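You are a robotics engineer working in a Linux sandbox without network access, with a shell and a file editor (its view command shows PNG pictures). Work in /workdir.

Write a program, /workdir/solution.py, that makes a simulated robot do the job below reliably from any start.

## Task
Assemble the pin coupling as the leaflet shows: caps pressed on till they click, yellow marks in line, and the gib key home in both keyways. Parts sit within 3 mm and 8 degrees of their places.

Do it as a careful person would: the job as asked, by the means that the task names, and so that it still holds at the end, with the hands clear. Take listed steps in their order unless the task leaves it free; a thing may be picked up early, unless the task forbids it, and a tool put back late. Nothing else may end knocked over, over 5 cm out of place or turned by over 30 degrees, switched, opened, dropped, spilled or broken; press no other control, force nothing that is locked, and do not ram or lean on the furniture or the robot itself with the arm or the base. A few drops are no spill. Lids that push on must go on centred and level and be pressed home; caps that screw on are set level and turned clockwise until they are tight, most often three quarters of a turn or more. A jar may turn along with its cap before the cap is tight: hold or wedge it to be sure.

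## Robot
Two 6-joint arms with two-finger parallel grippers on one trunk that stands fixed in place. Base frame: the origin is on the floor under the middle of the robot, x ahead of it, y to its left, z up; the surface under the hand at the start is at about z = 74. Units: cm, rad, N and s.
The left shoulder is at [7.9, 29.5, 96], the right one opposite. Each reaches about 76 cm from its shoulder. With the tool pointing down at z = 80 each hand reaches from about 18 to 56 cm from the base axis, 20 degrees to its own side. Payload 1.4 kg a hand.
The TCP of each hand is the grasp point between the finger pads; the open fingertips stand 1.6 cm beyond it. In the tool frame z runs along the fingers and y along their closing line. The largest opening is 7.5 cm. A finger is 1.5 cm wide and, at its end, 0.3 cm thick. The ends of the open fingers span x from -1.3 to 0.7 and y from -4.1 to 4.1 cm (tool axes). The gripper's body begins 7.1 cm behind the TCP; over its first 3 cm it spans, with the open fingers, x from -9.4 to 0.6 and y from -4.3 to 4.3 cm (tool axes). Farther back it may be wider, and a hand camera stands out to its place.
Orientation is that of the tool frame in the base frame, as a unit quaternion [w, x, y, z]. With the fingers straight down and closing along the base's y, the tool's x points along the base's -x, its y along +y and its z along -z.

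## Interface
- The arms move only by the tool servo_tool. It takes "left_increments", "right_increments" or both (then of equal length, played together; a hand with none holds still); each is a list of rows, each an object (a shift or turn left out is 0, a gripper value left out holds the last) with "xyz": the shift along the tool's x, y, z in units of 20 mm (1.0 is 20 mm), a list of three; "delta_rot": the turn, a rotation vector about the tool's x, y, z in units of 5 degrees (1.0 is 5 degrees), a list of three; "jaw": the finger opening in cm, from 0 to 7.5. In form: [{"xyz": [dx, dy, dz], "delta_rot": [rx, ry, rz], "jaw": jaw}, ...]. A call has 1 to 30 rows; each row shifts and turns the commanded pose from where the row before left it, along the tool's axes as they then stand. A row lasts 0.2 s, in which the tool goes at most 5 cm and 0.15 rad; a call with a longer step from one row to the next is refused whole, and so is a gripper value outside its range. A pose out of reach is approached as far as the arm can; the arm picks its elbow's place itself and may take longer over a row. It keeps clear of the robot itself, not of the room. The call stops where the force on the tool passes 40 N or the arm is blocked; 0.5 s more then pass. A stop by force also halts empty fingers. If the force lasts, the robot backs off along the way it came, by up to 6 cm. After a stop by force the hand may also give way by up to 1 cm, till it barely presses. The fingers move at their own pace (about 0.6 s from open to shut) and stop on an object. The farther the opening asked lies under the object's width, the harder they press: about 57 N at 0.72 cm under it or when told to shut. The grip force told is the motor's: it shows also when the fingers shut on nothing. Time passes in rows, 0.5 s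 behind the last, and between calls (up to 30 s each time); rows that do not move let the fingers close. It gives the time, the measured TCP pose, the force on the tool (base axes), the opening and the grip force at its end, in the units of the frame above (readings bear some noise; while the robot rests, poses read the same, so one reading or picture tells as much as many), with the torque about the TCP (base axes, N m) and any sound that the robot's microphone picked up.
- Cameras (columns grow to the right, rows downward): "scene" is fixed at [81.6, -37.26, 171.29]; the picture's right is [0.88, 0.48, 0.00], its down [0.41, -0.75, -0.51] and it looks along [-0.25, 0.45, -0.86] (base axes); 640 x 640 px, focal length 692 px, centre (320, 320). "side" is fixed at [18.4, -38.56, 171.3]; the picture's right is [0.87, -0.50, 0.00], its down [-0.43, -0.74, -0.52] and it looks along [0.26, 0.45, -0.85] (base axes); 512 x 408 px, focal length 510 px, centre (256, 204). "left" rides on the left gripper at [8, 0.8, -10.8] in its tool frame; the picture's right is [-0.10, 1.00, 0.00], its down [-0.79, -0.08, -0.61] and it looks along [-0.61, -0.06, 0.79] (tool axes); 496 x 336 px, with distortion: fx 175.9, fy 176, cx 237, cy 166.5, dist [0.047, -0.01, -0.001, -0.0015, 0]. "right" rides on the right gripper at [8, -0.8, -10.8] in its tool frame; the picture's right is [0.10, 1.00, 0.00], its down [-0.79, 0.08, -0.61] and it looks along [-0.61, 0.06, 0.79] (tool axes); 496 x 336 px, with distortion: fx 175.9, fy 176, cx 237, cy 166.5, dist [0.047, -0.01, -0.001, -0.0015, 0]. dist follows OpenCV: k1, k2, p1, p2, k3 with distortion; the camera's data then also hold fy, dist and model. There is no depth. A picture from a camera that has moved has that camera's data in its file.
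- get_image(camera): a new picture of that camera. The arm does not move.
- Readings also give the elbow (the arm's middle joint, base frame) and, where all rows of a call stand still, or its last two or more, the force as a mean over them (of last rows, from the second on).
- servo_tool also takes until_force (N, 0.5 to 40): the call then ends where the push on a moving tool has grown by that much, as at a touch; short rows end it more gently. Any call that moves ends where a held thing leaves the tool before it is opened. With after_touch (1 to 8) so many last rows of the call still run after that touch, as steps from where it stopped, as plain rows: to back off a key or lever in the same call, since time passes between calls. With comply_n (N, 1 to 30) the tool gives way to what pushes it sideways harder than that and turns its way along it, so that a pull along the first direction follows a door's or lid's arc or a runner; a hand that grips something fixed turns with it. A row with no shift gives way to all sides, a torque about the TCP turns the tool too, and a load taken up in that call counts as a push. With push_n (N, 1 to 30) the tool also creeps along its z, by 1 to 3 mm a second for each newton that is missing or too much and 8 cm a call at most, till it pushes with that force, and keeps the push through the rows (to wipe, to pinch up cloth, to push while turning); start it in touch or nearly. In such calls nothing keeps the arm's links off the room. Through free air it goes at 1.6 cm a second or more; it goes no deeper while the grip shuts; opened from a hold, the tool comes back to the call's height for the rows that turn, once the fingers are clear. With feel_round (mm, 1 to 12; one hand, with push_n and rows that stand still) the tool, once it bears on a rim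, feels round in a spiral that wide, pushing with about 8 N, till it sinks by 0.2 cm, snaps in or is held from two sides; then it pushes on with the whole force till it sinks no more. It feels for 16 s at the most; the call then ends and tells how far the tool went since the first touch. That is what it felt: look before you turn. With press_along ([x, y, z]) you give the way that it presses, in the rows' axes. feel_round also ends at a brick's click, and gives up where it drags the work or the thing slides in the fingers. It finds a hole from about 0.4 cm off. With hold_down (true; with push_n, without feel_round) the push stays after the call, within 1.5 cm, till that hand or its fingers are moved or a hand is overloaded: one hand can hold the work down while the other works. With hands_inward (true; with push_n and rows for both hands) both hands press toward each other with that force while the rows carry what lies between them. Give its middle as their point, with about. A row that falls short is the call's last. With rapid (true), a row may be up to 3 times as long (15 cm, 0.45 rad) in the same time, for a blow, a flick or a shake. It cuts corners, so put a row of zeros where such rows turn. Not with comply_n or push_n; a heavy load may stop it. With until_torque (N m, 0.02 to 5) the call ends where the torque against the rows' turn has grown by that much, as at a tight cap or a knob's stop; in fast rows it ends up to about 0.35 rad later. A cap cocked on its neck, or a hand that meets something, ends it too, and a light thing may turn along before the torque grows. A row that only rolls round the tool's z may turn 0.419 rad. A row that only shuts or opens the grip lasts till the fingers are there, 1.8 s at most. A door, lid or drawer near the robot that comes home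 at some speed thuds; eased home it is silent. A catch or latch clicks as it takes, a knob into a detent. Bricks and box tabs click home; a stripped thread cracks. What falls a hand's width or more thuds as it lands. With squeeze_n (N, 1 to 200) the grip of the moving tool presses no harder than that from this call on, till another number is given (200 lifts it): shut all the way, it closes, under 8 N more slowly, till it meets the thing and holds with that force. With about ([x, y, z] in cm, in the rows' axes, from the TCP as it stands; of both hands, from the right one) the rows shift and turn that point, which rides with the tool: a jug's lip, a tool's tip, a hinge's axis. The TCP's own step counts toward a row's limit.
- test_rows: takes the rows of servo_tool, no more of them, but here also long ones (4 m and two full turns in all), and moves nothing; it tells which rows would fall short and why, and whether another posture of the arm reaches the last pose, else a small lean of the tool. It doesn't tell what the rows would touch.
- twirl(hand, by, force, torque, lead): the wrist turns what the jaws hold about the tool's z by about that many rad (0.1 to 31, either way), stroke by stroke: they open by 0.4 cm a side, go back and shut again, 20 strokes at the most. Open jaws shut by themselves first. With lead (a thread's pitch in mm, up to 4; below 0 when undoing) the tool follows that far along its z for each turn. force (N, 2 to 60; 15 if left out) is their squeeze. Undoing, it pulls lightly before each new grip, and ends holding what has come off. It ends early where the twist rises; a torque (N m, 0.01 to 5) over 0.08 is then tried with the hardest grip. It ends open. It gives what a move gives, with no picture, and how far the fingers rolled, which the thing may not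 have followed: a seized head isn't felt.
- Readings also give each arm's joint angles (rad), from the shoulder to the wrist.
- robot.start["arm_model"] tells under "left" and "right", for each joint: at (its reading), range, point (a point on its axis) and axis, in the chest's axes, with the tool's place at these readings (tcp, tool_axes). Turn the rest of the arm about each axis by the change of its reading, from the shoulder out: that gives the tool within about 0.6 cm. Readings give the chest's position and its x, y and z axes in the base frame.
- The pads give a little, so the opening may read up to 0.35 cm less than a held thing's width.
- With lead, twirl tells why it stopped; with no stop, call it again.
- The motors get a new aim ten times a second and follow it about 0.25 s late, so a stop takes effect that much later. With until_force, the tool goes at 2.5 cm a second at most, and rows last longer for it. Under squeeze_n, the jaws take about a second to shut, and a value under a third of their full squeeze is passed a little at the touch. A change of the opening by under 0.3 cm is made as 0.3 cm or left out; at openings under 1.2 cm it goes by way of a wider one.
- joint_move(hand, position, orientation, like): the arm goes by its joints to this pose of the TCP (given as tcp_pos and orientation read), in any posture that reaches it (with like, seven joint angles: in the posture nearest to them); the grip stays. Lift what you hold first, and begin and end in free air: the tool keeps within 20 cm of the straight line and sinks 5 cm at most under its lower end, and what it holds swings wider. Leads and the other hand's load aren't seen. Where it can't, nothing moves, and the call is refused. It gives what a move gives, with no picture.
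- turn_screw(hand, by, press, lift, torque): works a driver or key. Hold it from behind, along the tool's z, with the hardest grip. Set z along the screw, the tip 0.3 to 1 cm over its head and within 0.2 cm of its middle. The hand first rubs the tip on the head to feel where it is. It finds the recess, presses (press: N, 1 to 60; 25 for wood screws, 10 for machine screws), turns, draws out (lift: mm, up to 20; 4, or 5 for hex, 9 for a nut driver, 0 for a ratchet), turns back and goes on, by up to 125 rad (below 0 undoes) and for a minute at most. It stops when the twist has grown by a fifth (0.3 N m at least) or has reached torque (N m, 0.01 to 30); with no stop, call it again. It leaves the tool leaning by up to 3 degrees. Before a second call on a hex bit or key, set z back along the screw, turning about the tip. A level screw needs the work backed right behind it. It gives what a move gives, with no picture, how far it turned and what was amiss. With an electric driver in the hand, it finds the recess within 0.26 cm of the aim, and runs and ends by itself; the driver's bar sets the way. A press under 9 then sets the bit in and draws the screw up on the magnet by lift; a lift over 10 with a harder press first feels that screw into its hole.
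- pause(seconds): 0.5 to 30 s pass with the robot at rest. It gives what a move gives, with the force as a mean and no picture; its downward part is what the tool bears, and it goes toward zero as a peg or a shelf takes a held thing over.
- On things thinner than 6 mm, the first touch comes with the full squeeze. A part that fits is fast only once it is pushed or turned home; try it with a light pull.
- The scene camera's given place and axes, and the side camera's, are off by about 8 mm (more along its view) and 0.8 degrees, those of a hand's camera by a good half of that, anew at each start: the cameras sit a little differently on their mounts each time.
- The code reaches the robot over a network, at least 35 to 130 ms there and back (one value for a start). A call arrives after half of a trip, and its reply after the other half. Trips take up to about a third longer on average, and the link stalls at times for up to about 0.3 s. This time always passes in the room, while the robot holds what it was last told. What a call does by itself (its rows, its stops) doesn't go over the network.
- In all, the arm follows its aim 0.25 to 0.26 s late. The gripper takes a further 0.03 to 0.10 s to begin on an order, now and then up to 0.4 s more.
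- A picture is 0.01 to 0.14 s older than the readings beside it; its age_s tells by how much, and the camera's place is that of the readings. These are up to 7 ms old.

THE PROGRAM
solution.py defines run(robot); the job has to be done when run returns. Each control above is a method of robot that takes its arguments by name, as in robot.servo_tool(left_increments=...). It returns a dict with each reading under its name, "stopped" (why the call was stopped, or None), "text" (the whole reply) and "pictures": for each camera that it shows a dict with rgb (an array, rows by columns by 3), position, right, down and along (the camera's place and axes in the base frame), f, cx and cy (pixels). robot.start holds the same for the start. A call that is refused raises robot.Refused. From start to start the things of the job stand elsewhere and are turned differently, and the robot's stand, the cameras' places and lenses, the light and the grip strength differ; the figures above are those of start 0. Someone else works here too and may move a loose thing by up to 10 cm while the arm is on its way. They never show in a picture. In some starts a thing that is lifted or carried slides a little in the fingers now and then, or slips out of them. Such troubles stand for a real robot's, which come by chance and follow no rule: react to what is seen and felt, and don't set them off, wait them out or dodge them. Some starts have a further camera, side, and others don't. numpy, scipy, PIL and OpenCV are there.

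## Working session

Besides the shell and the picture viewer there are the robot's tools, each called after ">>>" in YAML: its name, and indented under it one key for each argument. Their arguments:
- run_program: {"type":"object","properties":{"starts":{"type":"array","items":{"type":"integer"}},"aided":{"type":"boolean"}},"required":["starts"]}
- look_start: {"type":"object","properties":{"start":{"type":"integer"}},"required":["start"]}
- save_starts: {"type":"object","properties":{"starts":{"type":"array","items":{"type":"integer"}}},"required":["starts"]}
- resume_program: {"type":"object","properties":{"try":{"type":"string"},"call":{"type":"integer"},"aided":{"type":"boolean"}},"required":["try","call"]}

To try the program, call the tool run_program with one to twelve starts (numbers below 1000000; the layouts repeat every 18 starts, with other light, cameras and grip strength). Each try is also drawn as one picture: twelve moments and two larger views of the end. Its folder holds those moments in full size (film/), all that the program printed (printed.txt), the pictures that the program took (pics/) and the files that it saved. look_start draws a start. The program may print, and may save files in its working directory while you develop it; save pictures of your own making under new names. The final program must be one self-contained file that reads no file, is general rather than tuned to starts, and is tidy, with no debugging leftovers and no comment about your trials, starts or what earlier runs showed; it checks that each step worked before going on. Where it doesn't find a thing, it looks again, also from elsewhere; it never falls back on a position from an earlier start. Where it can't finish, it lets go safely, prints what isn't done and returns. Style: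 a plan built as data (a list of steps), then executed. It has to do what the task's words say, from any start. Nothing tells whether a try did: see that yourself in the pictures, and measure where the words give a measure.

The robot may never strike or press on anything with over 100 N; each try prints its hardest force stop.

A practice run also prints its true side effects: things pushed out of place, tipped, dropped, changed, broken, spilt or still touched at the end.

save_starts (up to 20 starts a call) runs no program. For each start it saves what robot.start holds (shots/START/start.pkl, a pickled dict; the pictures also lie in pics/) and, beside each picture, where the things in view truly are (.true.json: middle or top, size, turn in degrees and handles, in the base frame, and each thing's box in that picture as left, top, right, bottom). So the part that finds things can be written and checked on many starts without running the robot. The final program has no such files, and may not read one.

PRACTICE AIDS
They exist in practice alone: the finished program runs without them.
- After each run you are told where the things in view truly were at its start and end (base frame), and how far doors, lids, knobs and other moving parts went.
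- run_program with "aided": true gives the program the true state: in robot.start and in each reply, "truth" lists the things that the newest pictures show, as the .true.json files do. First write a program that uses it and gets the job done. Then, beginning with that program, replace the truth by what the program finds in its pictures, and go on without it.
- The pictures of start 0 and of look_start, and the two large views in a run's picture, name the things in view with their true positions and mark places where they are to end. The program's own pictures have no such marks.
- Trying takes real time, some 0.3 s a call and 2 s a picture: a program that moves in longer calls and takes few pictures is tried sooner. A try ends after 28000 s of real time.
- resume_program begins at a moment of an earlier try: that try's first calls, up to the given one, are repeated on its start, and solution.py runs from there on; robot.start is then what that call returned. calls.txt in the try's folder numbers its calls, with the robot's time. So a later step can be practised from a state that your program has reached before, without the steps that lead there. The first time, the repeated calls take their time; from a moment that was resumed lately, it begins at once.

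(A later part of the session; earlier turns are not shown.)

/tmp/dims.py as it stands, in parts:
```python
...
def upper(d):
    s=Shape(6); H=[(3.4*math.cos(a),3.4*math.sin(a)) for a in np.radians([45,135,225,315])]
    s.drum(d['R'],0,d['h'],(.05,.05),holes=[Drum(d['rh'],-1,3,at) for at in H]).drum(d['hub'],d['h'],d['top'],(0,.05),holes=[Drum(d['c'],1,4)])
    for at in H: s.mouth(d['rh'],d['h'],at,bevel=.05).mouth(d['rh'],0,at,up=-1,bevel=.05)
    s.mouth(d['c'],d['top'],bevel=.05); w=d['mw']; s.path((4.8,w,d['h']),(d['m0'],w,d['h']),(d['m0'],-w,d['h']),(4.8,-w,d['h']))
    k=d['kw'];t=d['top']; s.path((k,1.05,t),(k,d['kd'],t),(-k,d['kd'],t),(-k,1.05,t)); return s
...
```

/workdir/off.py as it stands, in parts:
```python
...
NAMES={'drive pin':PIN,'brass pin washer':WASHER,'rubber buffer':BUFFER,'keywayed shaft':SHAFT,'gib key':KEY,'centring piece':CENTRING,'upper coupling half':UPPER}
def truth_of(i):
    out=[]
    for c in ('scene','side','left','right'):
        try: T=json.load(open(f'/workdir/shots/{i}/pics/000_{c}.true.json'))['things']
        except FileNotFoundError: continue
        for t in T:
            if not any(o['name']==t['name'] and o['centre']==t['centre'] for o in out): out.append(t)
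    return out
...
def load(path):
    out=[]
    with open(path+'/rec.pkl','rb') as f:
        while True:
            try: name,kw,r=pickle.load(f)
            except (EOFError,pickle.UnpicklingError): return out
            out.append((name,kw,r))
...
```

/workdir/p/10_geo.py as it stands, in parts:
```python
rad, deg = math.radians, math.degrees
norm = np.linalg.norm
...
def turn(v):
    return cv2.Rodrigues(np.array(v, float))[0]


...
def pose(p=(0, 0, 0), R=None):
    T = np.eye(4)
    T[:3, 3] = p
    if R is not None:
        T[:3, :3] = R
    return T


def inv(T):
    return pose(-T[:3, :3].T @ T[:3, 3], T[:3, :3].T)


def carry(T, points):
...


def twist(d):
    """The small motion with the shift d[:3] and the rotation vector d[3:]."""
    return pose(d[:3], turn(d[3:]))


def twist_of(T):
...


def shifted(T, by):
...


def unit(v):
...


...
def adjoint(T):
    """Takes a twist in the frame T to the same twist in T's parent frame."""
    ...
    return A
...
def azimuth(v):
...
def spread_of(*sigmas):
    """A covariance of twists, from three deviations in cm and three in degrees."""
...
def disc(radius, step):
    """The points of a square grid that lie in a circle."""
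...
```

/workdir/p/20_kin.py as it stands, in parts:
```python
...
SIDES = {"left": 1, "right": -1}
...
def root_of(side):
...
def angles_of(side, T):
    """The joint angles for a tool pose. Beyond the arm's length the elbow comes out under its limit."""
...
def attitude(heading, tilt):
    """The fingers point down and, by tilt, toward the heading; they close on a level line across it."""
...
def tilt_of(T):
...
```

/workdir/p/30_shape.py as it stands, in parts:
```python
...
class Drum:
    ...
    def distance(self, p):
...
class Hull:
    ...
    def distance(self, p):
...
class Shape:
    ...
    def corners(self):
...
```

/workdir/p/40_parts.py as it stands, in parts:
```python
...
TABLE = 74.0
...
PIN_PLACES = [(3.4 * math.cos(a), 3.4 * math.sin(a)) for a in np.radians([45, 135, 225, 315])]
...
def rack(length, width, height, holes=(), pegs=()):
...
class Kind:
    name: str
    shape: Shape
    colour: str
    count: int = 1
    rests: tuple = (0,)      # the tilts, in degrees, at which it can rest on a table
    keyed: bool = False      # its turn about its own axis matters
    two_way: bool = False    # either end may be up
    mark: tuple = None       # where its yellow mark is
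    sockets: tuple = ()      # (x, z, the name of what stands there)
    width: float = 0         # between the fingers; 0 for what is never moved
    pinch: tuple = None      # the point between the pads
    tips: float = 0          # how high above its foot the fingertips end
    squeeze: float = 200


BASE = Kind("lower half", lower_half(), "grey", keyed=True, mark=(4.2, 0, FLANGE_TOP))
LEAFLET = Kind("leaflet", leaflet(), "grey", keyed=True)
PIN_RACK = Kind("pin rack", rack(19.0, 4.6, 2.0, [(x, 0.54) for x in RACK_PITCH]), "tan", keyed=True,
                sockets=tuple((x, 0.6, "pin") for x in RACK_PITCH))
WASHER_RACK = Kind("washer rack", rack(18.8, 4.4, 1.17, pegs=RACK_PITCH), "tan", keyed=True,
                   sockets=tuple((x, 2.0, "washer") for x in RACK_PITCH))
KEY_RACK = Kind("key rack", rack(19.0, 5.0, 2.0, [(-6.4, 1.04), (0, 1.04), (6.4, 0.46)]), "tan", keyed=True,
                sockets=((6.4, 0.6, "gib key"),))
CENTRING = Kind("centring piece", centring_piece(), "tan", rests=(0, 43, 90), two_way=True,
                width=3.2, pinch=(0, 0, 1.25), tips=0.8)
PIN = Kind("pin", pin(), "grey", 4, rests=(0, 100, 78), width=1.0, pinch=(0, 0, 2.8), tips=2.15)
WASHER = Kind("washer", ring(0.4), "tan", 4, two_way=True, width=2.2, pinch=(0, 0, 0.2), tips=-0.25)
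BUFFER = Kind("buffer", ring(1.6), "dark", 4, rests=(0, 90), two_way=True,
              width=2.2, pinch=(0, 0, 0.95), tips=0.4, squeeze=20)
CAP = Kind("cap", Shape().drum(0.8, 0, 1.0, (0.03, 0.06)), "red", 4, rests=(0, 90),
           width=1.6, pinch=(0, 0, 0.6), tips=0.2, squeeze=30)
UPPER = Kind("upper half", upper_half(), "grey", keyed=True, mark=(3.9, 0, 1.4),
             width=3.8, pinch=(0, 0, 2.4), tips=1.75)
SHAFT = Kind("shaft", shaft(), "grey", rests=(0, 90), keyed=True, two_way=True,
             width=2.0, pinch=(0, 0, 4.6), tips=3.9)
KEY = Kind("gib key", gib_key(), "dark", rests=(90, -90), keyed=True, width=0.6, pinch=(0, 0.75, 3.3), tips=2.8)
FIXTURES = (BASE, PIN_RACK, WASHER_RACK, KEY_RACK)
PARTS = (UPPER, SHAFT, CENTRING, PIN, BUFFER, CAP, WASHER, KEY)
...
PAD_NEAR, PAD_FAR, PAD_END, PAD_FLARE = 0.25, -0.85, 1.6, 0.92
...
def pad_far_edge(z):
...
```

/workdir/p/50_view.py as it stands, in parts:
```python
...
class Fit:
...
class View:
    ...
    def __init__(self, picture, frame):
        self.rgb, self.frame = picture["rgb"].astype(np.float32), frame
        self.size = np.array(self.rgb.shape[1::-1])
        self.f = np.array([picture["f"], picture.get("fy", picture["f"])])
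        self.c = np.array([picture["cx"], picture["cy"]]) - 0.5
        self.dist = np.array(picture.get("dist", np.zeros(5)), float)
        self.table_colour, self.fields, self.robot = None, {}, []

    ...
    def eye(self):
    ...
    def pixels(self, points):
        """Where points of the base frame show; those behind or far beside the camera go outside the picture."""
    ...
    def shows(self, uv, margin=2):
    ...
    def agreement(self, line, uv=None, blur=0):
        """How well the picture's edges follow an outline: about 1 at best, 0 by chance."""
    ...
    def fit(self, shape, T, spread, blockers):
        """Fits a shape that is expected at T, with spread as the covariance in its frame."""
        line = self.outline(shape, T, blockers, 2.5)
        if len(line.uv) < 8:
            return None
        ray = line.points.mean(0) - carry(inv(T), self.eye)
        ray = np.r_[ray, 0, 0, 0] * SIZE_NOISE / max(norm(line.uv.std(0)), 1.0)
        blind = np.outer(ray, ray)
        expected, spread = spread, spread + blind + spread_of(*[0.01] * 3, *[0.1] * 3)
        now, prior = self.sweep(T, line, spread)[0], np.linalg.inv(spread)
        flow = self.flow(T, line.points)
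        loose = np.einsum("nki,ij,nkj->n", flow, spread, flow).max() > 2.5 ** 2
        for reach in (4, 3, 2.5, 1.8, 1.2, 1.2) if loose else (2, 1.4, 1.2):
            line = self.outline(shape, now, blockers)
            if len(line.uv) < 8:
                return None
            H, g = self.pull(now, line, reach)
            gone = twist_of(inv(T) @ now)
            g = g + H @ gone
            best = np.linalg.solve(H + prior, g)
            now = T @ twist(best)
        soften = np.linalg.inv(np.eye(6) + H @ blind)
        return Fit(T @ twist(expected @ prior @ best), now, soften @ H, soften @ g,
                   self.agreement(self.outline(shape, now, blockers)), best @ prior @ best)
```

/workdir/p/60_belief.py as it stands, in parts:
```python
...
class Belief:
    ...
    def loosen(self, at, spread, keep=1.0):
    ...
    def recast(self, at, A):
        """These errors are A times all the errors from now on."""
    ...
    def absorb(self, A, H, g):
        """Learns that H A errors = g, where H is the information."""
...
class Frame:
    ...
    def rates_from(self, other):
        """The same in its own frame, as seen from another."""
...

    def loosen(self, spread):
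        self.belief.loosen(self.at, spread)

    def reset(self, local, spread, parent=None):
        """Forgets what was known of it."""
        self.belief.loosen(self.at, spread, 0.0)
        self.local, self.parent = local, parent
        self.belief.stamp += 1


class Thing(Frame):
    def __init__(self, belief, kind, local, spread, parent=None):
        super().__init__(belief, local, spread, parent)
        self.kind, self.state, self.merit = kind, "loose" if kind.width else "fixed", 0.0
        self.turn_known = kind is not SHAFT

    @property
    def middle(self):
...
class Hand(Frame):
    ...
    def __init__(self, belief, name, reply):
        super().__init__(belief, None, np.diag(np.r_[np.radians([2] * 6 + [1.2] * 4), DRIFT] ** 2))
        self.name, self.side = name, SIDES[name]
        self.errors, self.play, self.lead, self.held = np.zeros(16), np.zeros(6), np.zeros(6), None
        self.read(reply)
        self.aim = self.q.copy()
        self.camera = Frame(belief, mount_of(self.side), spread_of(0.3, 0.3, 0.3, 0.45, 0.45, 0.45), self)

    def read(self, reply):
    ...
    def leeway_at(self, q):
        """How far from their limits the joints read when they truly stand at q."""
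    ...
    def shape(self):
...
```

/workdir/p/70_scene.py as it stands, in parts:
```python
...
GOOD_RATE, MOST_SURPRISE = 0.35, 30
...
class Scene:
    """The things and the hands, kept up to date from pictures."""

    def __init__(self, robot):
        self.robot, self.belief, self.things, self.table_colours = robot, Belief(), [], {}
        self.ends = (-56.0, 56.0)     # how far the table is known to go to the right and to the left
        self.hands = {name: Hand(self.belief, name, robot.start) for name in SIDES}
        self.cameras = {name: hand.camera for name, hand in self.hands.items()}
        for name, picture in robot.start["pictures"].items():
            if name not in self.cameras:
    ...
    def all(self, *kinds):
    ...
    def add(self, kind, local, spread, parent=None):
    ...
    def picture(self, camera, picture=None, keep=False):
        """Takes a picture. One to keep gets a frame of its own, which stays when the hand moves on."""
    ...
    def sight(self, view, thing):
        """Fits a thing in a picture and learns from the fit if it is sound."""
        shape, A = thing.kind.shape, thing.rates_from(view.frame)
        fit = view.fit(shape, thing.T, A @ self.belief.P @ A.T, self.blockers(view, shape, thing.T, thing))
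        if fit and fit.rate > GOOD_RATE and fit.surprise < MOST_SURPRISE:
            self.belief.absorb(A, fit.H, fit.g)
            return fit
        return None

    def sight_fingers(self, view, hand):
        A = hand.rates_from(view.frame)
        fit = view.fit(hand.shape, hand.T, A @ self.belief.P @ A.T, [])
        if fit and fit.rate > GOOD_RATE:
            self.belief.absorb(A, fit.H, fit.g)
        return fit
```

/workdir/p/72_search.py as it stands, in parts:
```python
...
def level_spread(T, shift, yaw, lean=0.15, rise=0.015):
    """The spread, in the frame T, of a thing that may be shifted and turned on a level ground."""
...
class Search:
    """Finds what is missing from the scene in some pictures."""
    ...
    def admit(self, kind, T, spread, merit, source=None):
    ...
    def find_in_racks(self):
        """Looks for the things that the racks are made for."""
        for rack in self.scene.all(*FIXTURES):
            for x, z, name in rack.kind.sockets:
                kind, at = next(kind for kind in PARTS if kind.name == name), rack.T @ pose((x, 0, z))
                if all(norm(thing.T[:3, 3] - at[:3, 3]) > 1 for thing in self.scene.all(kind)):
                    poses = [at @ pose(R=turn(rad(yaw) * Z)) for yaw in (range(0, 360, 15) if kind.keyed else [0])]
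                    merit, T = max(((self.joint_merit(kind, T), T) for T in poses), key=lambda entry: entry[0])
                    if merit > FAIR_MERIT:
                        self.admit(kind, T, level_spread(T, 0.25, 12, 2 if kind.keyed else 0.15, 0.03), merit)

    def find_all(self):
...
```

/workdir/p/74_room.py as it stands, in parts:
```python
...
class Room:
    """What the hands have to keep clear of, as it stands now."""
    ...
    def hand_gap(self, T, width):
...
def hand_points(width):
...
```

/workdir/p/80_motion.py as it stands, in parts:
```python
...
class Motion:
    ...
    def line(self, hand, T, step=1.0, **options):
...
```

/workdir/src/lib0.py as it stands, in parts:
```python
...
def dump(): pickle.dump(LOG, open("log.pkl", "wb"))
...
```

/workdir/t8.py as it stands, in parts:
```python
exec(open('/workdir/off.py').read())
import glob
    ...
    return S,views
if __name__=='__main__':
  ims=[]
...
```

View /workdir/v/a.png

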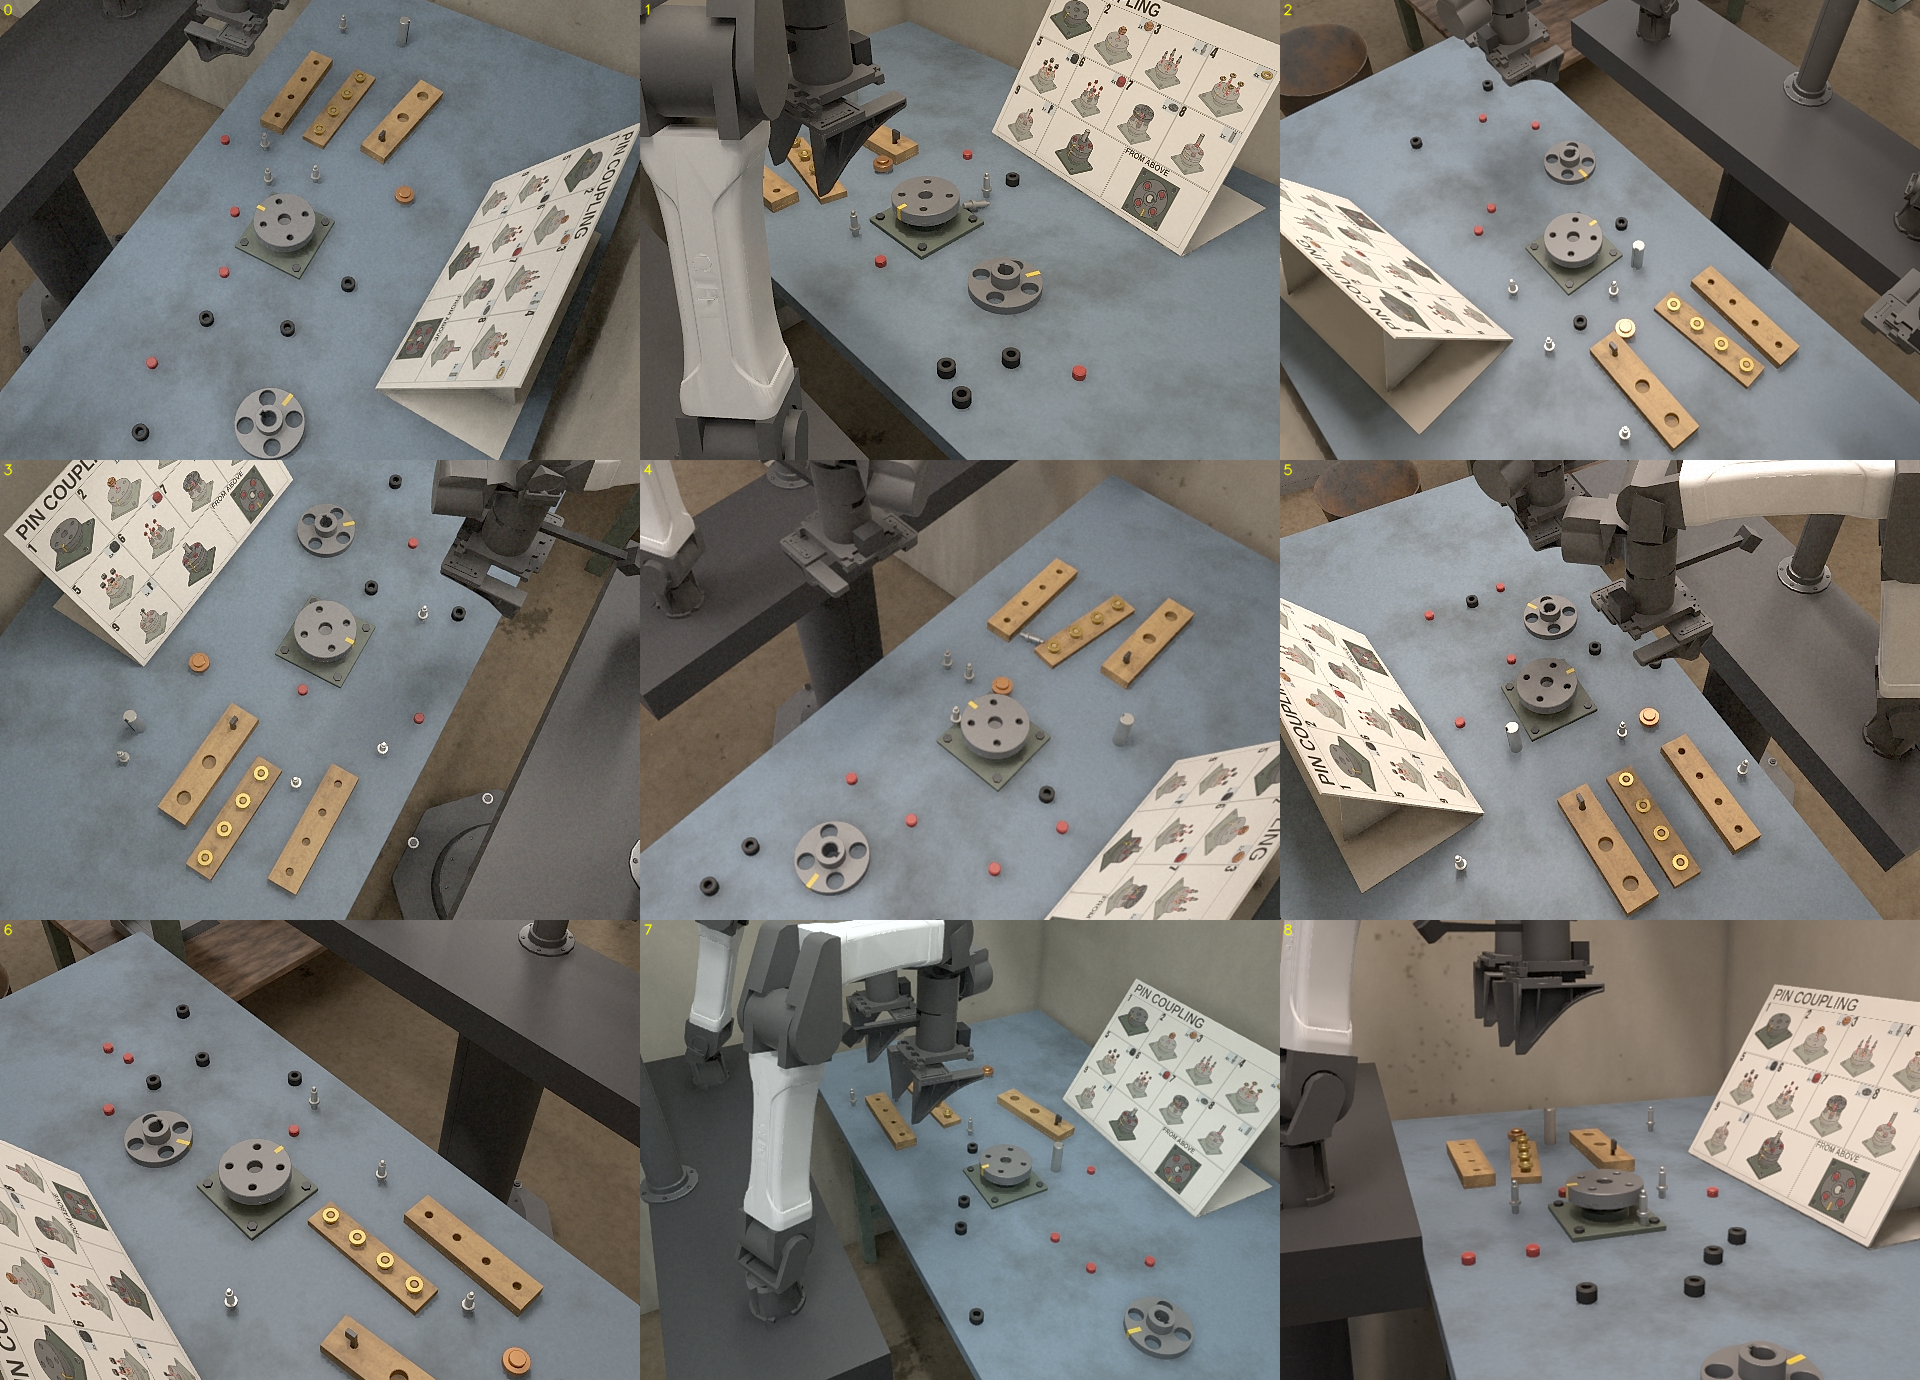

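View /workdir/v/b.png

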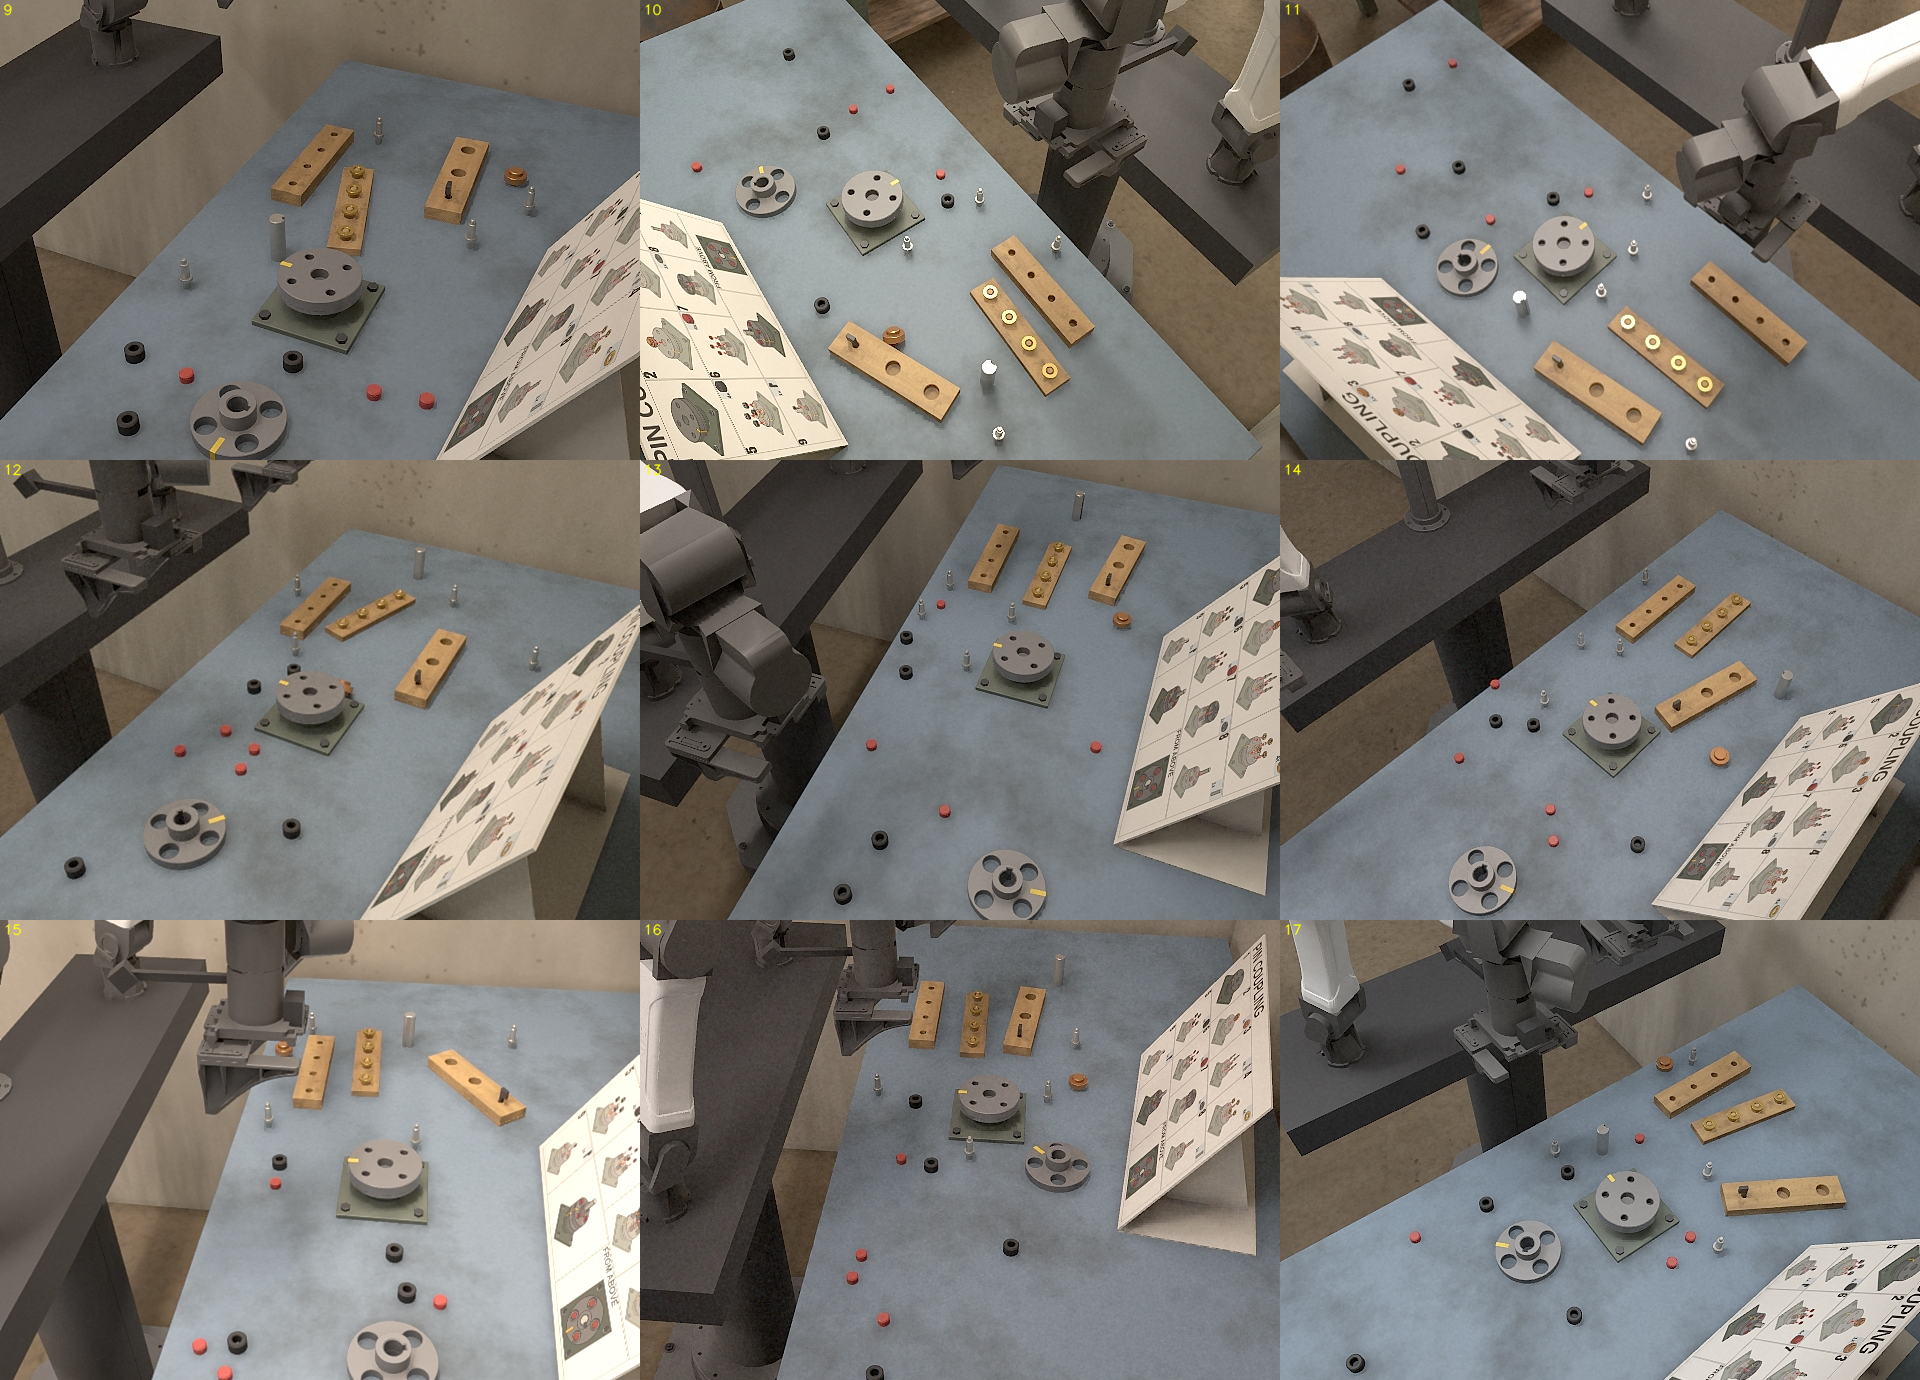

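```bash
cd /workdir && python3 - <<'E'
import re
def sub(f,a,b):
    s=open(f).read(); assert s.count(a)==1,(f,a,s.count(a)); open(f,'w').write(s.replace(a,b))
sub('p/50_view.py','''        soften = np.linalg.inv(np.eye(6) + H @ blind)
        return Fit(T @ twist(expected @ prior @ best), now, soften @ H, soften @ g,
                   self.agreement(self.outline(shape, now, blockers)), best @ prior @ best)''','''        soften, line = np.linalg.inv(np.eye(6) + H @ blind), self.outline(shape, now, blockers)
        if len(line.uv) < 8:
            return None
        return Fit(T @ twist(expected @ prior @ best), now, soften @ H, soften @ g, self.agreement(line), best @ prior @ best)''')
sub('p/50_view.py','''self.table_colour, self.fields, self.robot = None, {}, []''','''self.table_colour, self.fields, self.robot, self.seen = None, {}, [], {}''')
sub('p/60_belief.py','''    def loosen(self, spread):
        self.belief.loosen(self.at, spread)
''','''    def loosen(self, spread):
        self.belief.loosen(self.at, spread)

    def rebase(self, V):
        """The pose V in this frame is the frame from now on."""
        self.belief.recast(self.at, adjoint(inv(V)) @ np.eye(len(self.belief.P))[self.at])
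        self.local = self.local @ V
        self.belief.stamp += 1

    def tie(self, T, sigmas, other=None):
        """Learns that it stands at T in another frame, within deviations along its own axes (inf: not at all)."""
        H = np.diag(1 / np.r_[sigmas[:3], np.radians(sigmas[3:])] ** 2)
        self.belief.absorb(self.rates_from(other), H, H @ twist_of(inv(self.T) @ (other.T @ T if other else T)))
''')
sub('p/60_belief.py','''        self.turn_known = kind is not SHAFT
''','''        self.turn_known = kind is not SHAFT
        self.depth = 0.0     # how far it has to be lifted to come free
''')
sub('p/60_belief.py','''        self.read(reply)
        self.aim''','''        self.finger_looks = 0
        self.read(reply)
        self.aim''')
sub('p/70_scene.py','''            self.belief.absorb(A, fit.H, fit.g)
            return fit
        return None

    def sight_fingers(self, view, hand):
        A = hand.rates_from(view.frame)
        fit = view.fit(hand.shape, hand.T, A @ self.belief.P @ A.T, [])
        if fit and fit.rate > GOOD_RATE:
            self.belief.absorb(A, fit.H, fit.g)
        return fit
''','''            self.belief.absorb(A, fit.H, fit.g)
            view.seen[thing] = fit
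        return view.seen.get(thing)

    def sight_fingers(self, view, hand):
        A = hand.rates_from(view.frame)
        fit = view.fit(hand.shape, hand.T, A @ self.belief.P @ A.T, [])
        if fit and fit.rate > GOOD_RATE:
            self.belief.absorb(A, fit.H, fit.g)
            hand.finger_looks += 1

    def near(self, point, reach):
        return [thing for thing in self.things if thing.kind.width and norm(thing.middle - point) < reach]

    def look(self, camera, *wanted, keep=False):
        """Takes a picture and learns from the large things in it and from the wanted ones."""
        view, hand = self.picture(camera, keep=keep), self.hands.get(camera)
        if hand and not hand.held and hand.width > 1.2 and hand.finger_looks < 16:
            self.sight_fingers(view, hand)
        for thing in dict.fromkeys(self.all(BASE) + self.all(UPPER, *FIXTURES) + list(wanted)):
            if view.shows(view.pixels(carry(thing.T, thing.kind.shape.corners))).any():
                self.sight(view, thing)
        return view
''')
sub('p/72_search.py','''                        self.admit(kind, T, level_spread(T, 0.25, 12, 2 if kind.keyed else 0.15, 0.03), merit)
''','''                        self.admit(kind, T, level_spread(T, 0.25, 12, 2 if kind.keyed else 0.15, 0.03), merit).depth = depth
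''')
sub('p/72_search.py','''for x, z, name in rack.kind.sockets''','''for x, z, depth, name in rack.kind.sockets''')
sub('p/40_parts.py','''(x, 0.6, "pin")''','''(x, 0.6, 1.4, "pin")''')
sub('p/40_parts.py','''(x, 2.0, "washer")''','''(x, 2.0, 0.5, "washer")''')
sub('p/40_parts.py','''(6.4, 0.6, "gib key")''','''(6.4, 0.6, 1.4, "gib key")''')
sub('p/40_parts.py','''# (x, z, the name of what stands there)''','''# x, z, depth and the name of what stands there''')
sub('p/40_parts.py','''pinch=(0, 0.75, 3.3)''','''pinch=(0, 0.95, 3.3)''')
E
cat > p/76_grips.py <<'E'


# ---------------------------------------------------------------- choosing grips

TILTS = np.radians([-32, -25, -15, -5, 5, 15, 25, 33, 40, 46, 52, 58])
SPINS = [pose(R=turn(rad(angle) * Z)) for angle in range(0, 360, 15)]
MARGINS = {0.7: 0.0, 0.45: 0.3, 0.25: 1.0}     # room between an open finger and the part, and its cost
REGRIP_COST = 4.0


@dataclass(eq=False)
class Seat:
    """A place for a part: a pose in a parent frame, and how deep the part goes in there."""
    parent: Frame
    local: np.ndarray
    depth: float = 0.0

    @property
    def T(self):
        return self.parent.T @ self.local if self.parent else self.local


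@dataclass(eq=False)
class Stance:
    """How a hand stands to a part that it takes or puts down."""
    cost: float
    hand: Hand
    grip: np.ndarray      # the part's pose in the tool frame
    variant: np.ndarray   # a turn of the part that makes no difference to the job
    opening: float

    def tool(self, P):
        return P @ self.variant @ inv(self.grip)


def pad_point(tilt, rise):
    """The point of a pad that is to meet a part, that high over the pad's lowest corner."""
    ahead, _, up = attitude(0, tilt)
    outline = np.array([(PAD_NEAR, 0, -4), (PAD_NEAR, 0, PAD_END), (PAD_FAR, 0, PAD_END), (pad_far_edge(-4), 0, -4)])
    u, h = outline @ ahead, outline @ up
    k = h.argmin()
    near, far = np.interp(h[k] + rise, h[k::-1], u[k::-1]), np.interp(h[k] + rise, h[k:], u[k:])
    return up * (h[k] + rise) + ahead * min((near + far) / 2, near + 0.6)


def pinching(point, heading, tilt, rise):
    R = attitude(heading, tilt)
    return pose(point - R @ pad_point(tilt, rise), R)


def variants_of(kind):
    return [pose()] if kind.keyed else SPINS


def is_upright(P):
    return P[2, 2] > math.cos(rad(20))


def is_sound(kind, grip):
    """Whether the fingers meet the part with their pads alone."""
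    return kind.shape.distance(carry(inv(grip), hand_points(kind.width + 0.2))).min() > 0.02


@lru_cache(maxsize=20)
def upright_grips(kind):
    headings = {KEY: (90, 270), UPPER: range(0, 360, 15),
                SHAFT: [a for a in range(0, 360, 15) if 20 < a % 180 < 160]}.get(kind, [0])
    grips = [inv(pinching(kind.pinch, rad(heading), tilt, kind.pinch[2] - kind.tips)) for heading in headings for tilt in TILTS]
    return [grip for grip in grips if is_sound(kind, grip)]


def grips_at(kind, P):
    """The grips for a part at P, each with the variants that suit it there."""
    if is_upright(P):
        return [(grip, variants_of(kind)) for grip in upright_grips(kind)]
    grips = []
    for V in [pose()] + [pose(2 * kind.shape.middle[2] * Z, turn(math.pi * Y))] * kind.two_way:
        point = carry(P @ V, kind.pinch)
        for heading in azimuth(P[:3, 2]) + np.array([0, math.pi]):
            grips += [(inv(pinching(point, heading, tilt, rise)) @ P @ V, [V]) for tilt in TILTS for rise in (0.65, 0.4)]
    return [(grip, variants) for grip, variants in grips if is_sound(kind, grip)]


def hover_of(hand, T, height):
    """The pose that high over a tool's pose, drawn back along the fingers' gap as far as it has to be."""
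    behind = unit(np.cross(Z, T[:3, 1]))
    for back in (0, 1, 2.5, 4):
        hover = shifted(T, height * Z + back * behind)
        if hand.leeway_at(angles_of(hand.side, hover)) > 0.02:
            return hover
    return None


def clearing(kind, depth):
    """How high over its place a part and the open fingers are free of it."""
    return max(depth, 2 * kind.shape.middle[2] - kind.tips) + 1.2


def awkwardness(hand, T, depth):
    """What speaks against a tool pose from which the hand also has to rise by depth."""
    q = angles_of(hand.side, T)
    spare = hand.leeway_at(q)
    if spare > 0.02:
        spare = min(spare, hand.leeway_at(angles_of(hand.side, shifted(T, (depth + 0.4) * Z))))
    if spare <= 0.02:
        return math.inf
    return 0.12 / (spare + 0.02) + ((tilt_of(T) - rad(15)) / rad(35)) ** 2 + 0.1 * q[5] ** 2


class Planner:
    """Finds how to bring one part to a seat: at once, or by way of a place where it is gripped anew."""

    def __init__(self, scene, thing):
        self.scene, self.thing, self.kind, self.room = scene, thing, thing.kind, Room(scene, thing)

    def stance(self, hand, grip, P, variants, depth):
        """The best way to have the part at P in that grip, or None."""
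        best, tools = None, [P @ V @ inv(grip) for V in variants]
        costs = [awkwardness(hand, T, depth) for T in tools]
        for i in np.argsort(costs):
            if costs[i] >= (best.cost if best else math.inf):
                break
            hover = hover_of(hand, tools[i], clearing(self.kind, depth))
            if hover is None:
                continue
            for margin, cost in MARGINS.items():
                opening = self.kind.width + 2 * margin
                gap = self.room.hand_gap(tools[i], opening)
                if gap > 0 and all(self.room.hand_gap(T, opening) > 0 for T in (hover, (hover + tools[i]) / 2)):
                    cost += costs[i] + 3 * max(0.15 - gap, 0)
                    if not best or cost < best.cost:
                        best = Stance(cost, hand, grip, variants[i], opening)
                    break
        return best

    def picks(self, P, depth):
        stances = [self.stance(hand, grip, P, variants, depth)
                   for hand in self.scene.hands.values() for grip, variants in grips_at(self.kind, P)]
        return sorted(filter(None, stances), key=lambda stance: stance.cost)

    def put(self, hand, grip, seat):
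        return self.stance(hand, grip, seat.T, variants_of(self.kind), seat.depth)

    def cheapest(self, stances, seat, limit=math.inf):
        """Of some stances the one whose grip also suits a seat best, and what both cost."""
        best = limit, None
        for stance in stances:
            if stance.cost >= best[0]:
                break
            other = self.put(stance.hand, stance.grip, seat)
            if other and stance.cost + other.cost < best[0]:
                best = stance.cost + other.cost, stance
        return best if best[1] else (math.inf, None)

    def rests(self):
        """Places where the part can be stood for a while, the handiest first."""
        if self.kind is KEY:
            places = [Seat(rack, pose((x, 0, z)), depth) for rack in self.scene.all(PIN_RACK, KEY_RACK)
                      for x, z, depth, _ in rack.kind.sockets]
            places = [seat for seat in places if set(self.scene.near(seat.T[:3, 3] + 2 * Z, 2)) <= {self.thing}]
        else:
            reach = norm(self.kind.shape.corners[:, :2], axis=1).max() + 3
            grid = [np.array([x, y, TABLE]) for x in range(28, 58, 2) for y in range(-36, 37, 2)]
            grid.sort(key=lambda p: sum((norm(p - root_of(side)) - 42) ** 2 for side in SIDES.values()))
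            points = []
            for p in grid:
                if all(norm(p - q) > 7 for q in points) and self.room.gap(np.c_[p[:2] + disc(reach, 0.5), np.full(len(disc(reach, 0.5)), TABLE + 0.7)], 0.0) > 0.1:
                    points.append(p)
            places = [Seat(None, pose(p)) for p in points[:10]]
        return [Seat(seat.parent, seat.local @ V, seat.depth) for seat in places for V in (SPINS[::2] if self.kind.keyed else [pose()])]

    def route(self, seat):
        """The cost of the best route, its first grip, and where that takes the part; or None."""
        picks = self.picks(self.thing.T, self.thing.depth)
        cost, pick = self.cheapest(picks, seat)
        best = cost, pick, seat
        if cost > REGRIP_COST + 2 and picks:
            lasts = self.picks(seat.T, seat.depth)
            for i, rest in enumerate(self.rests()):
                second = self.cheapest(lasts[:40], rest, best[0] - REGRIP_COST - picks[0].cost)[0]
                first, pick = self.cheapest(picks[:40], rest, best[0] - REGRIP_COST - second)
                if pick:
                    best = first + second + REGRIP_COST, pick, rest
        return best if best[1] else None
E
cat > t9.py <<'E'
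exec(open('/workdir/off.py').read())
def scene_of(i):
    "scene from the start pictures, with the truth's things"
    r=R(); r.start=pickle.load(open(f'/workdir/shots/{i}/start.pkl','rb')); S=Scene(r)
    try: ths=pickle.load(open(f'/workdir/v/layout{i}.pkl','rb'))
    except FileNotFoundError:
        views=[S.picture(c,r.start['pictures'][c]) for c in ('scene','side','left','right') if c in r.start['pictures']]
        Search(S,views).find_all()
        tr=truth_of(i)
        pairs=[(min(S.all(NAMES.get(t['name'],CAP)),key=lambda x:norm(x.middle-t['centre'])).middle,t['centre']) for t in tr if S.all(NAMES.get(t['name'],CAP))]
        pairs=np.array([p for p in pairs if norm(p[0]-p[1])<3]); a,b=pairs[:,0,:2],pairs[:,1,:2]; ca,cb=a.mean(0),b.mean(0)
        an=math.atan2(((a-ca)[:,0]*(b-cb)[:,1]-(a-ca)[:,1]*(b-cb)[:,0]).sum(),((a-ca)*(b-cb)).sum())
        M=pose(np.r_[cb,0])@pose(R=turn(an*Z))@pose(-np.r_[ca,0])
        ths=[(t.kind.name,M@t.T,t.depth) for t in S.things]
        for t in tr:
            k=NAMES.get(t['name'],CAP)
            if t['tilt']<10:
                ths=[x for x in ths if not(x[0]==k.name and (k.count==1 or norm(carry(x[1],k.shape.middle)-t['centre'])<1.5))]
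                Rr=turn(rad(t['yaw']-90)*Z); c=np.array(t['centre'])-Rr@k.shape.middle
                if k is KEY: c[2]=74.6
                if abs(c[2]-74)<.2: c[2]=74
                ths.append((k.name,pose(c,Rr),{KEY:1.4,WASHER:.5}.get(k,0)))
        pickle.dump(ths,open(f'/workdir/v/layout{i}.pkl','wb')); S=Scene(r)
    K={k.name:k for k in FIXTURES+PARTS+(LEAFLET,)}
    for n,T,d in ths: t=S.add(K[n],T,spread_of(.1,.1,.1,1,1,1)); t.depth=d; t.merit=2; t.turn_known=True
    y=S.all(BASE)[0].T[1,3]; S.ends=(y-60,y+60)
    return S
SEATS=[(CENTRING,[(0,0,4.6)],.6),(PIN,[(*p,3.8) for p in PIN_PLACES],1.4),(WASHER,[(*p,5.6) for p in PIN_PLACES],2.7),(BUFFER,[(*p,6.0) for p in PIN_PLACES],2.3),
 (CAP,[(*p,7.6) for p in PIN_PLACES],.7),(UPPER,[(0,0,6.2)],2.4),(SHAFT,[(0,0,6.8)],2.8),(KEY,[(0,1,7.1)],2.5)]
if __name__=='__main__':
  for i in map(int,sys.argv[1:]):
    S=scene_of(i); base=S.all(BASE)[0]; out=[]; t0=time.time()
    for k,places,depth in SEATS:
        o=[]
        for p in places:
            seat=Seat(base,pose(p),depth); c=[t for t in S.all(k) if t.state=='loose']
            if not c: t=S.add(k,seat.T,spread_of(.1,.1,.1,1,1,1)); t.state='seated'; o.append('-'); continue
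            t=c[0]; s=''; t1=time.time()
            for leg in range(3):
                pl=Planner(S,t); r=pl.route(seat)
                if not r: s+=f'NONE{t.T[:2,3].round().tolist()}'+('' if pl.picks(t.T,t.depth) else '!pick'); break
                cost,pick,to=r; put=pl.put(pick.hand,pick.grip,to)
                s+=f"{pick.hand.name[0].upper()}{deg(tilt_of(put.tool(to.T))):.0f}/{cost:.1f}"+('' if to is seat else '>')
                t.reset(to.T,spread_of(.1,.1,.1,1,1,1)); t.depth=to.depth
                if to is seat: break
            t.reset(seat.T,spread_of(.1,.1,.1,1,1,1)); t.state='seated'; o.append(s+(f'({time.time()-t1:.0f}s)' if time.time()-t1>2 else ''))
        out.append(k.name[:3]+' '+' '.join(o))
    print(i,round(time.time()-t0),' | '.join(out),flush=True)
E
(python3 t9.py 0 1 2 3 4 5 6 7 8 > v/a.txt 2>&1 & python3 t9.py 9 10 11 12 13 14 15 16 17 > v/b.txt 2>&1; wait; cat v/a.txt v/b.txt)
```

```text
0 5 cen L25/0.8 | pin L15/0.3 L15/0.4 L15/0.3 L15/0.3 | was L15/0.7 L15/0.7 L15/0.7 L15/0.6 | buf L40/1.5 R33/1.0 L40/1.3 L25/0.5 | cap R25/0.7 L25/0.6 L15/0.5 L15/0.6 | upp R33/1.6 | sha L25/0.4 | gib L15/6.8>R46/2.0
1 9 cen L15/0.5 | pin L15/0.5 L33/0.9 L15/0.4 - | was NONE[48.0, 34.0]!pick NONE[47.0, 30.0]!pick NONE[46.0, 25.0]!pick NONE[45.0, 20.0]!pick | buf R15/0.5 L46/2.4 R33/0.9 R25/0.7 | cap R15/0.6 R25/0.8 L15/0.6 L40/1.6 | upp R15/4.8>L15/0.5(3s) | sha L33/1.2 | gib NONE[60.0, 23.0]!pick
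2 6 cen L25/0.6 | pin R25/0.5 R15/0.4 L25/0.4 L25/0.7 | was L25/1.0 L25/0.9 R25/0.9 L15/0.7 | buf L25/0.5 R15/0.3 R15/0.3 R15/0.3 | cap R15/0.5 R15/0.5 R15/0.6 R15/0.5 | upp R15/0.5 | sha R15/0.6 | gib L15/5.7>R33/1.1
3 7 cen L46/2.1 | pin R25/0.4 R15/0.3 L33/1.2 R15/0.3 | was L40/2.3 L40/1.8 R40/1.7 L25/0.9 | buf R15/0.3 R15/0.4 R15/0.3 R15/0.4 | cap R15/0.5 R15/0.5 R15/0.5 R15/0.5 | upp R25/0.5 | sha L40/6.3>R15/0.6(3s) | gib L33/6.5>R33/1.2
4 5 cen R15/0.6 | pin R-56/5.1 R33/0.8 R15/0.3 R15/0.3 | was L40/2.3 R40/1.7 R25/1.1 R25/0.9 | buf R15/0.3 R15/0.3 R25/0.6 R25/0.5 | cap R25/0.7 R15/0.5 R33/1.2 R15/0.5 | upp R25/1.4 | sha R52/2.9 | gib L25/6.4>R33/1.2
5 7 cen R15/0.4 | pin L33/0.8 R15/0.3 R15/0.7 L15/0.3 | was L15/0.9 L25/0.8 L15/0.9 L15/0.6 | buf NONE[78.0, 4.0]!pick NONE[80.0, 2.0]!pick L15/0.6 R5/1.2 | cap R15/0.5 R15/0.6 R15/0.5 R15/0.5 | upp R15/1.0 | sha L25/0.6 | gib R33/1.3
6 4 cen L25/0.9 | pin NONE[71.0, 12.0]!pick L46/1.9 L33/0.8 L25/0.4 | was L33/1.5 L33/1.5 L40/1.8 L25/0.8 | buf R25/0.5 R33/0.9 L33/0.9 R25/0.5 | cap R25/0.7 R33/1.0 R33/1.1 R25/0.7 | upp R33/1.4 | sha L33/0.9 | gib NONE[63.0, 25.0]!pick
7 3 cen L33/1.1 | pin R33/0.9 R25/0.5 L33/1.0 L25/0.5 | was L40/2.4 L40/1.8 R33/1.6 L25/0.9 | buf R15/0.3 R15/0.3 R15/0.4 R15/0.3 | cap R15/0.5 R25/0.7 R15/0.5 R33/1.5 | upp R15/0.4 | sha R25/0.7 | gib NONE[69.0, -2.0]!pick
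8 9 cen L25/0.8 | pin L25/0.7 R15/0.3 R15/0.3 R5/0.7 | was R25/0.9 R15/0.7 R15/0.6 R15/0.7 | buf R15/0.3 R15/0.2 R15/0.3 R15/0.2 | cap R15/0.8 R15/0.5 R15/0.7 R15/0.4 | upp R15/0.5 | sha L15/4.8>R15/0.4(4s) | gib R33/1.3
9 5 cen L33/1.0 | pin L33/1.1 L25/0.4 L25/0.5 L15/0.3 | was L15/0.8 L25/0.8 L25/0.9 L15/0.7 | buf L15/0.4 R25/0.7 L25/0.6 R25/0.5 | cap R15/0.6 R46/2.1 R33/1.1 L25/0.6 | upp R25/0.9 | sha L25/0.8 | gib L15/6.9>R40/1.5
10 4 cen NONE[61.0, 20.0]!pick | pin L25/0.4 R25/0.4 R25/0.6 L15/0.4 | was L25/0.9 L25/1.0 L25/1.0 L15/0.7 | buf L40/1.3 R25/0.5 R25/0.5 R15/0.4 | cap R40/1.7 R25/0.6 R25/0.7 R15/0.6 | upp R33/1.5 | sha L40/1.7 | gib L46/7.9>R33/1.2
11 11 cen L25/0.6 | pin R15/0.3 L25/0.5 R15/0.3 L15/0.3 | was L25/0.9 L25/0.9 L25/0.9 L15/0.7 | buf R15/0.4 R15/0.3 R15/0.3 R15/0.3 | cap R15/0.5 R15/0.5 R15/0.5 R15/0.5 | upp R25/0.5 | sha R25/5.2>R15/0.6(5s) | gib L40/6.8>R33/1.1
12 5 cen L25/0.8 | pin NONE[77.0, 31.0]!pick L25/0.5 L15/0.4 L15/0.4 | was L15/0.8 L25/0.8 L25/0.9 L15/0.6 | buf L15/0.3 R25/0.7 R33/0.8 L15/0.3 | cap L15/0.5 R25/0.7 L25/0.6 L15/0.5 | upp R33/1.1 | sha L25/0.9 | gib NONE[63.0, 17.0]!pick
13 4 cen L33/1.0 | pin L25/0.4 R25/0.4 L25/0.4 L15/0.3 | was L25/0.9 L25/0.9 L25/1.0 L15/0.7 | buf R15/0.3 R25/0.5 R25/0.5 R15/0.4 | cap R15/0.5 R33/1.1 R25/0.8 L15/0.5 | upp R25/1.1 | sha L25/0.5 | gib NONE[60.0, 24.0]!pick
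14 7 cen L46/2.1 | pin L25/0.7 R15/0.4 R25/0.4 R15/0.3 | was L33/1.6 L33/1.3 L33/1.6 L25/0.8 | buf R15/0.3 R33/1.0 R25/0.4 R15/0.4 | cap R15/0.5 R15/0.6 R25/0.7 R15/0.6 | upp R25/0.8 | sha L33/5.6>R25/0.5(4s) | gib NONE[57.0, 5.0]!pick
15 4 cen L25/0.8 | pin R15/0.3 L40/1.5 L25/0.5 L25/0.4 | was L25/0.9 L25/0.9 L25/1.0 L15/0.7 | buf R15/0.3 R25/0.5 R25/0.5 R15/0.5 | cap R15/0.6 R25/0.6 R25/0.9 L15/0.5 | upp R25/1.1 | sha L25/0.6 | gib L46/7.7>R33/1.2
16 5 cen L25/0.7 | pin L25/0.4 L25/0.4 L15/0.3 L15/0.3 | was L15/0.8 L15/0.7 L15/0.7 L15/0.6 | buf NONE[87.0, -8.0]!pick L15/0.4 R25/0.4 L15/0.3 | cap R15/0.5 R15/0.7 R25/0.9 L15/0.4 | upp R25/0.6 | sha L25/0.6 | gib L5/1.7
17 4 cen R25/0.6 | pin L40/1.4 R15/0.3 L25/0.6 L25/0.6 | was L33/1.6 L33/1.3 L33/1.6 L25/0.8 | buf R15/0.3 R15/0.4 R25/0.4 R15/0.3 | cap R33/1.1 R15/0.6 L33/1.2 R15/0.5 | upp R15/0.4 | sha R-5/2.5 | gib NONE[60.0, 11.0]!pick
```

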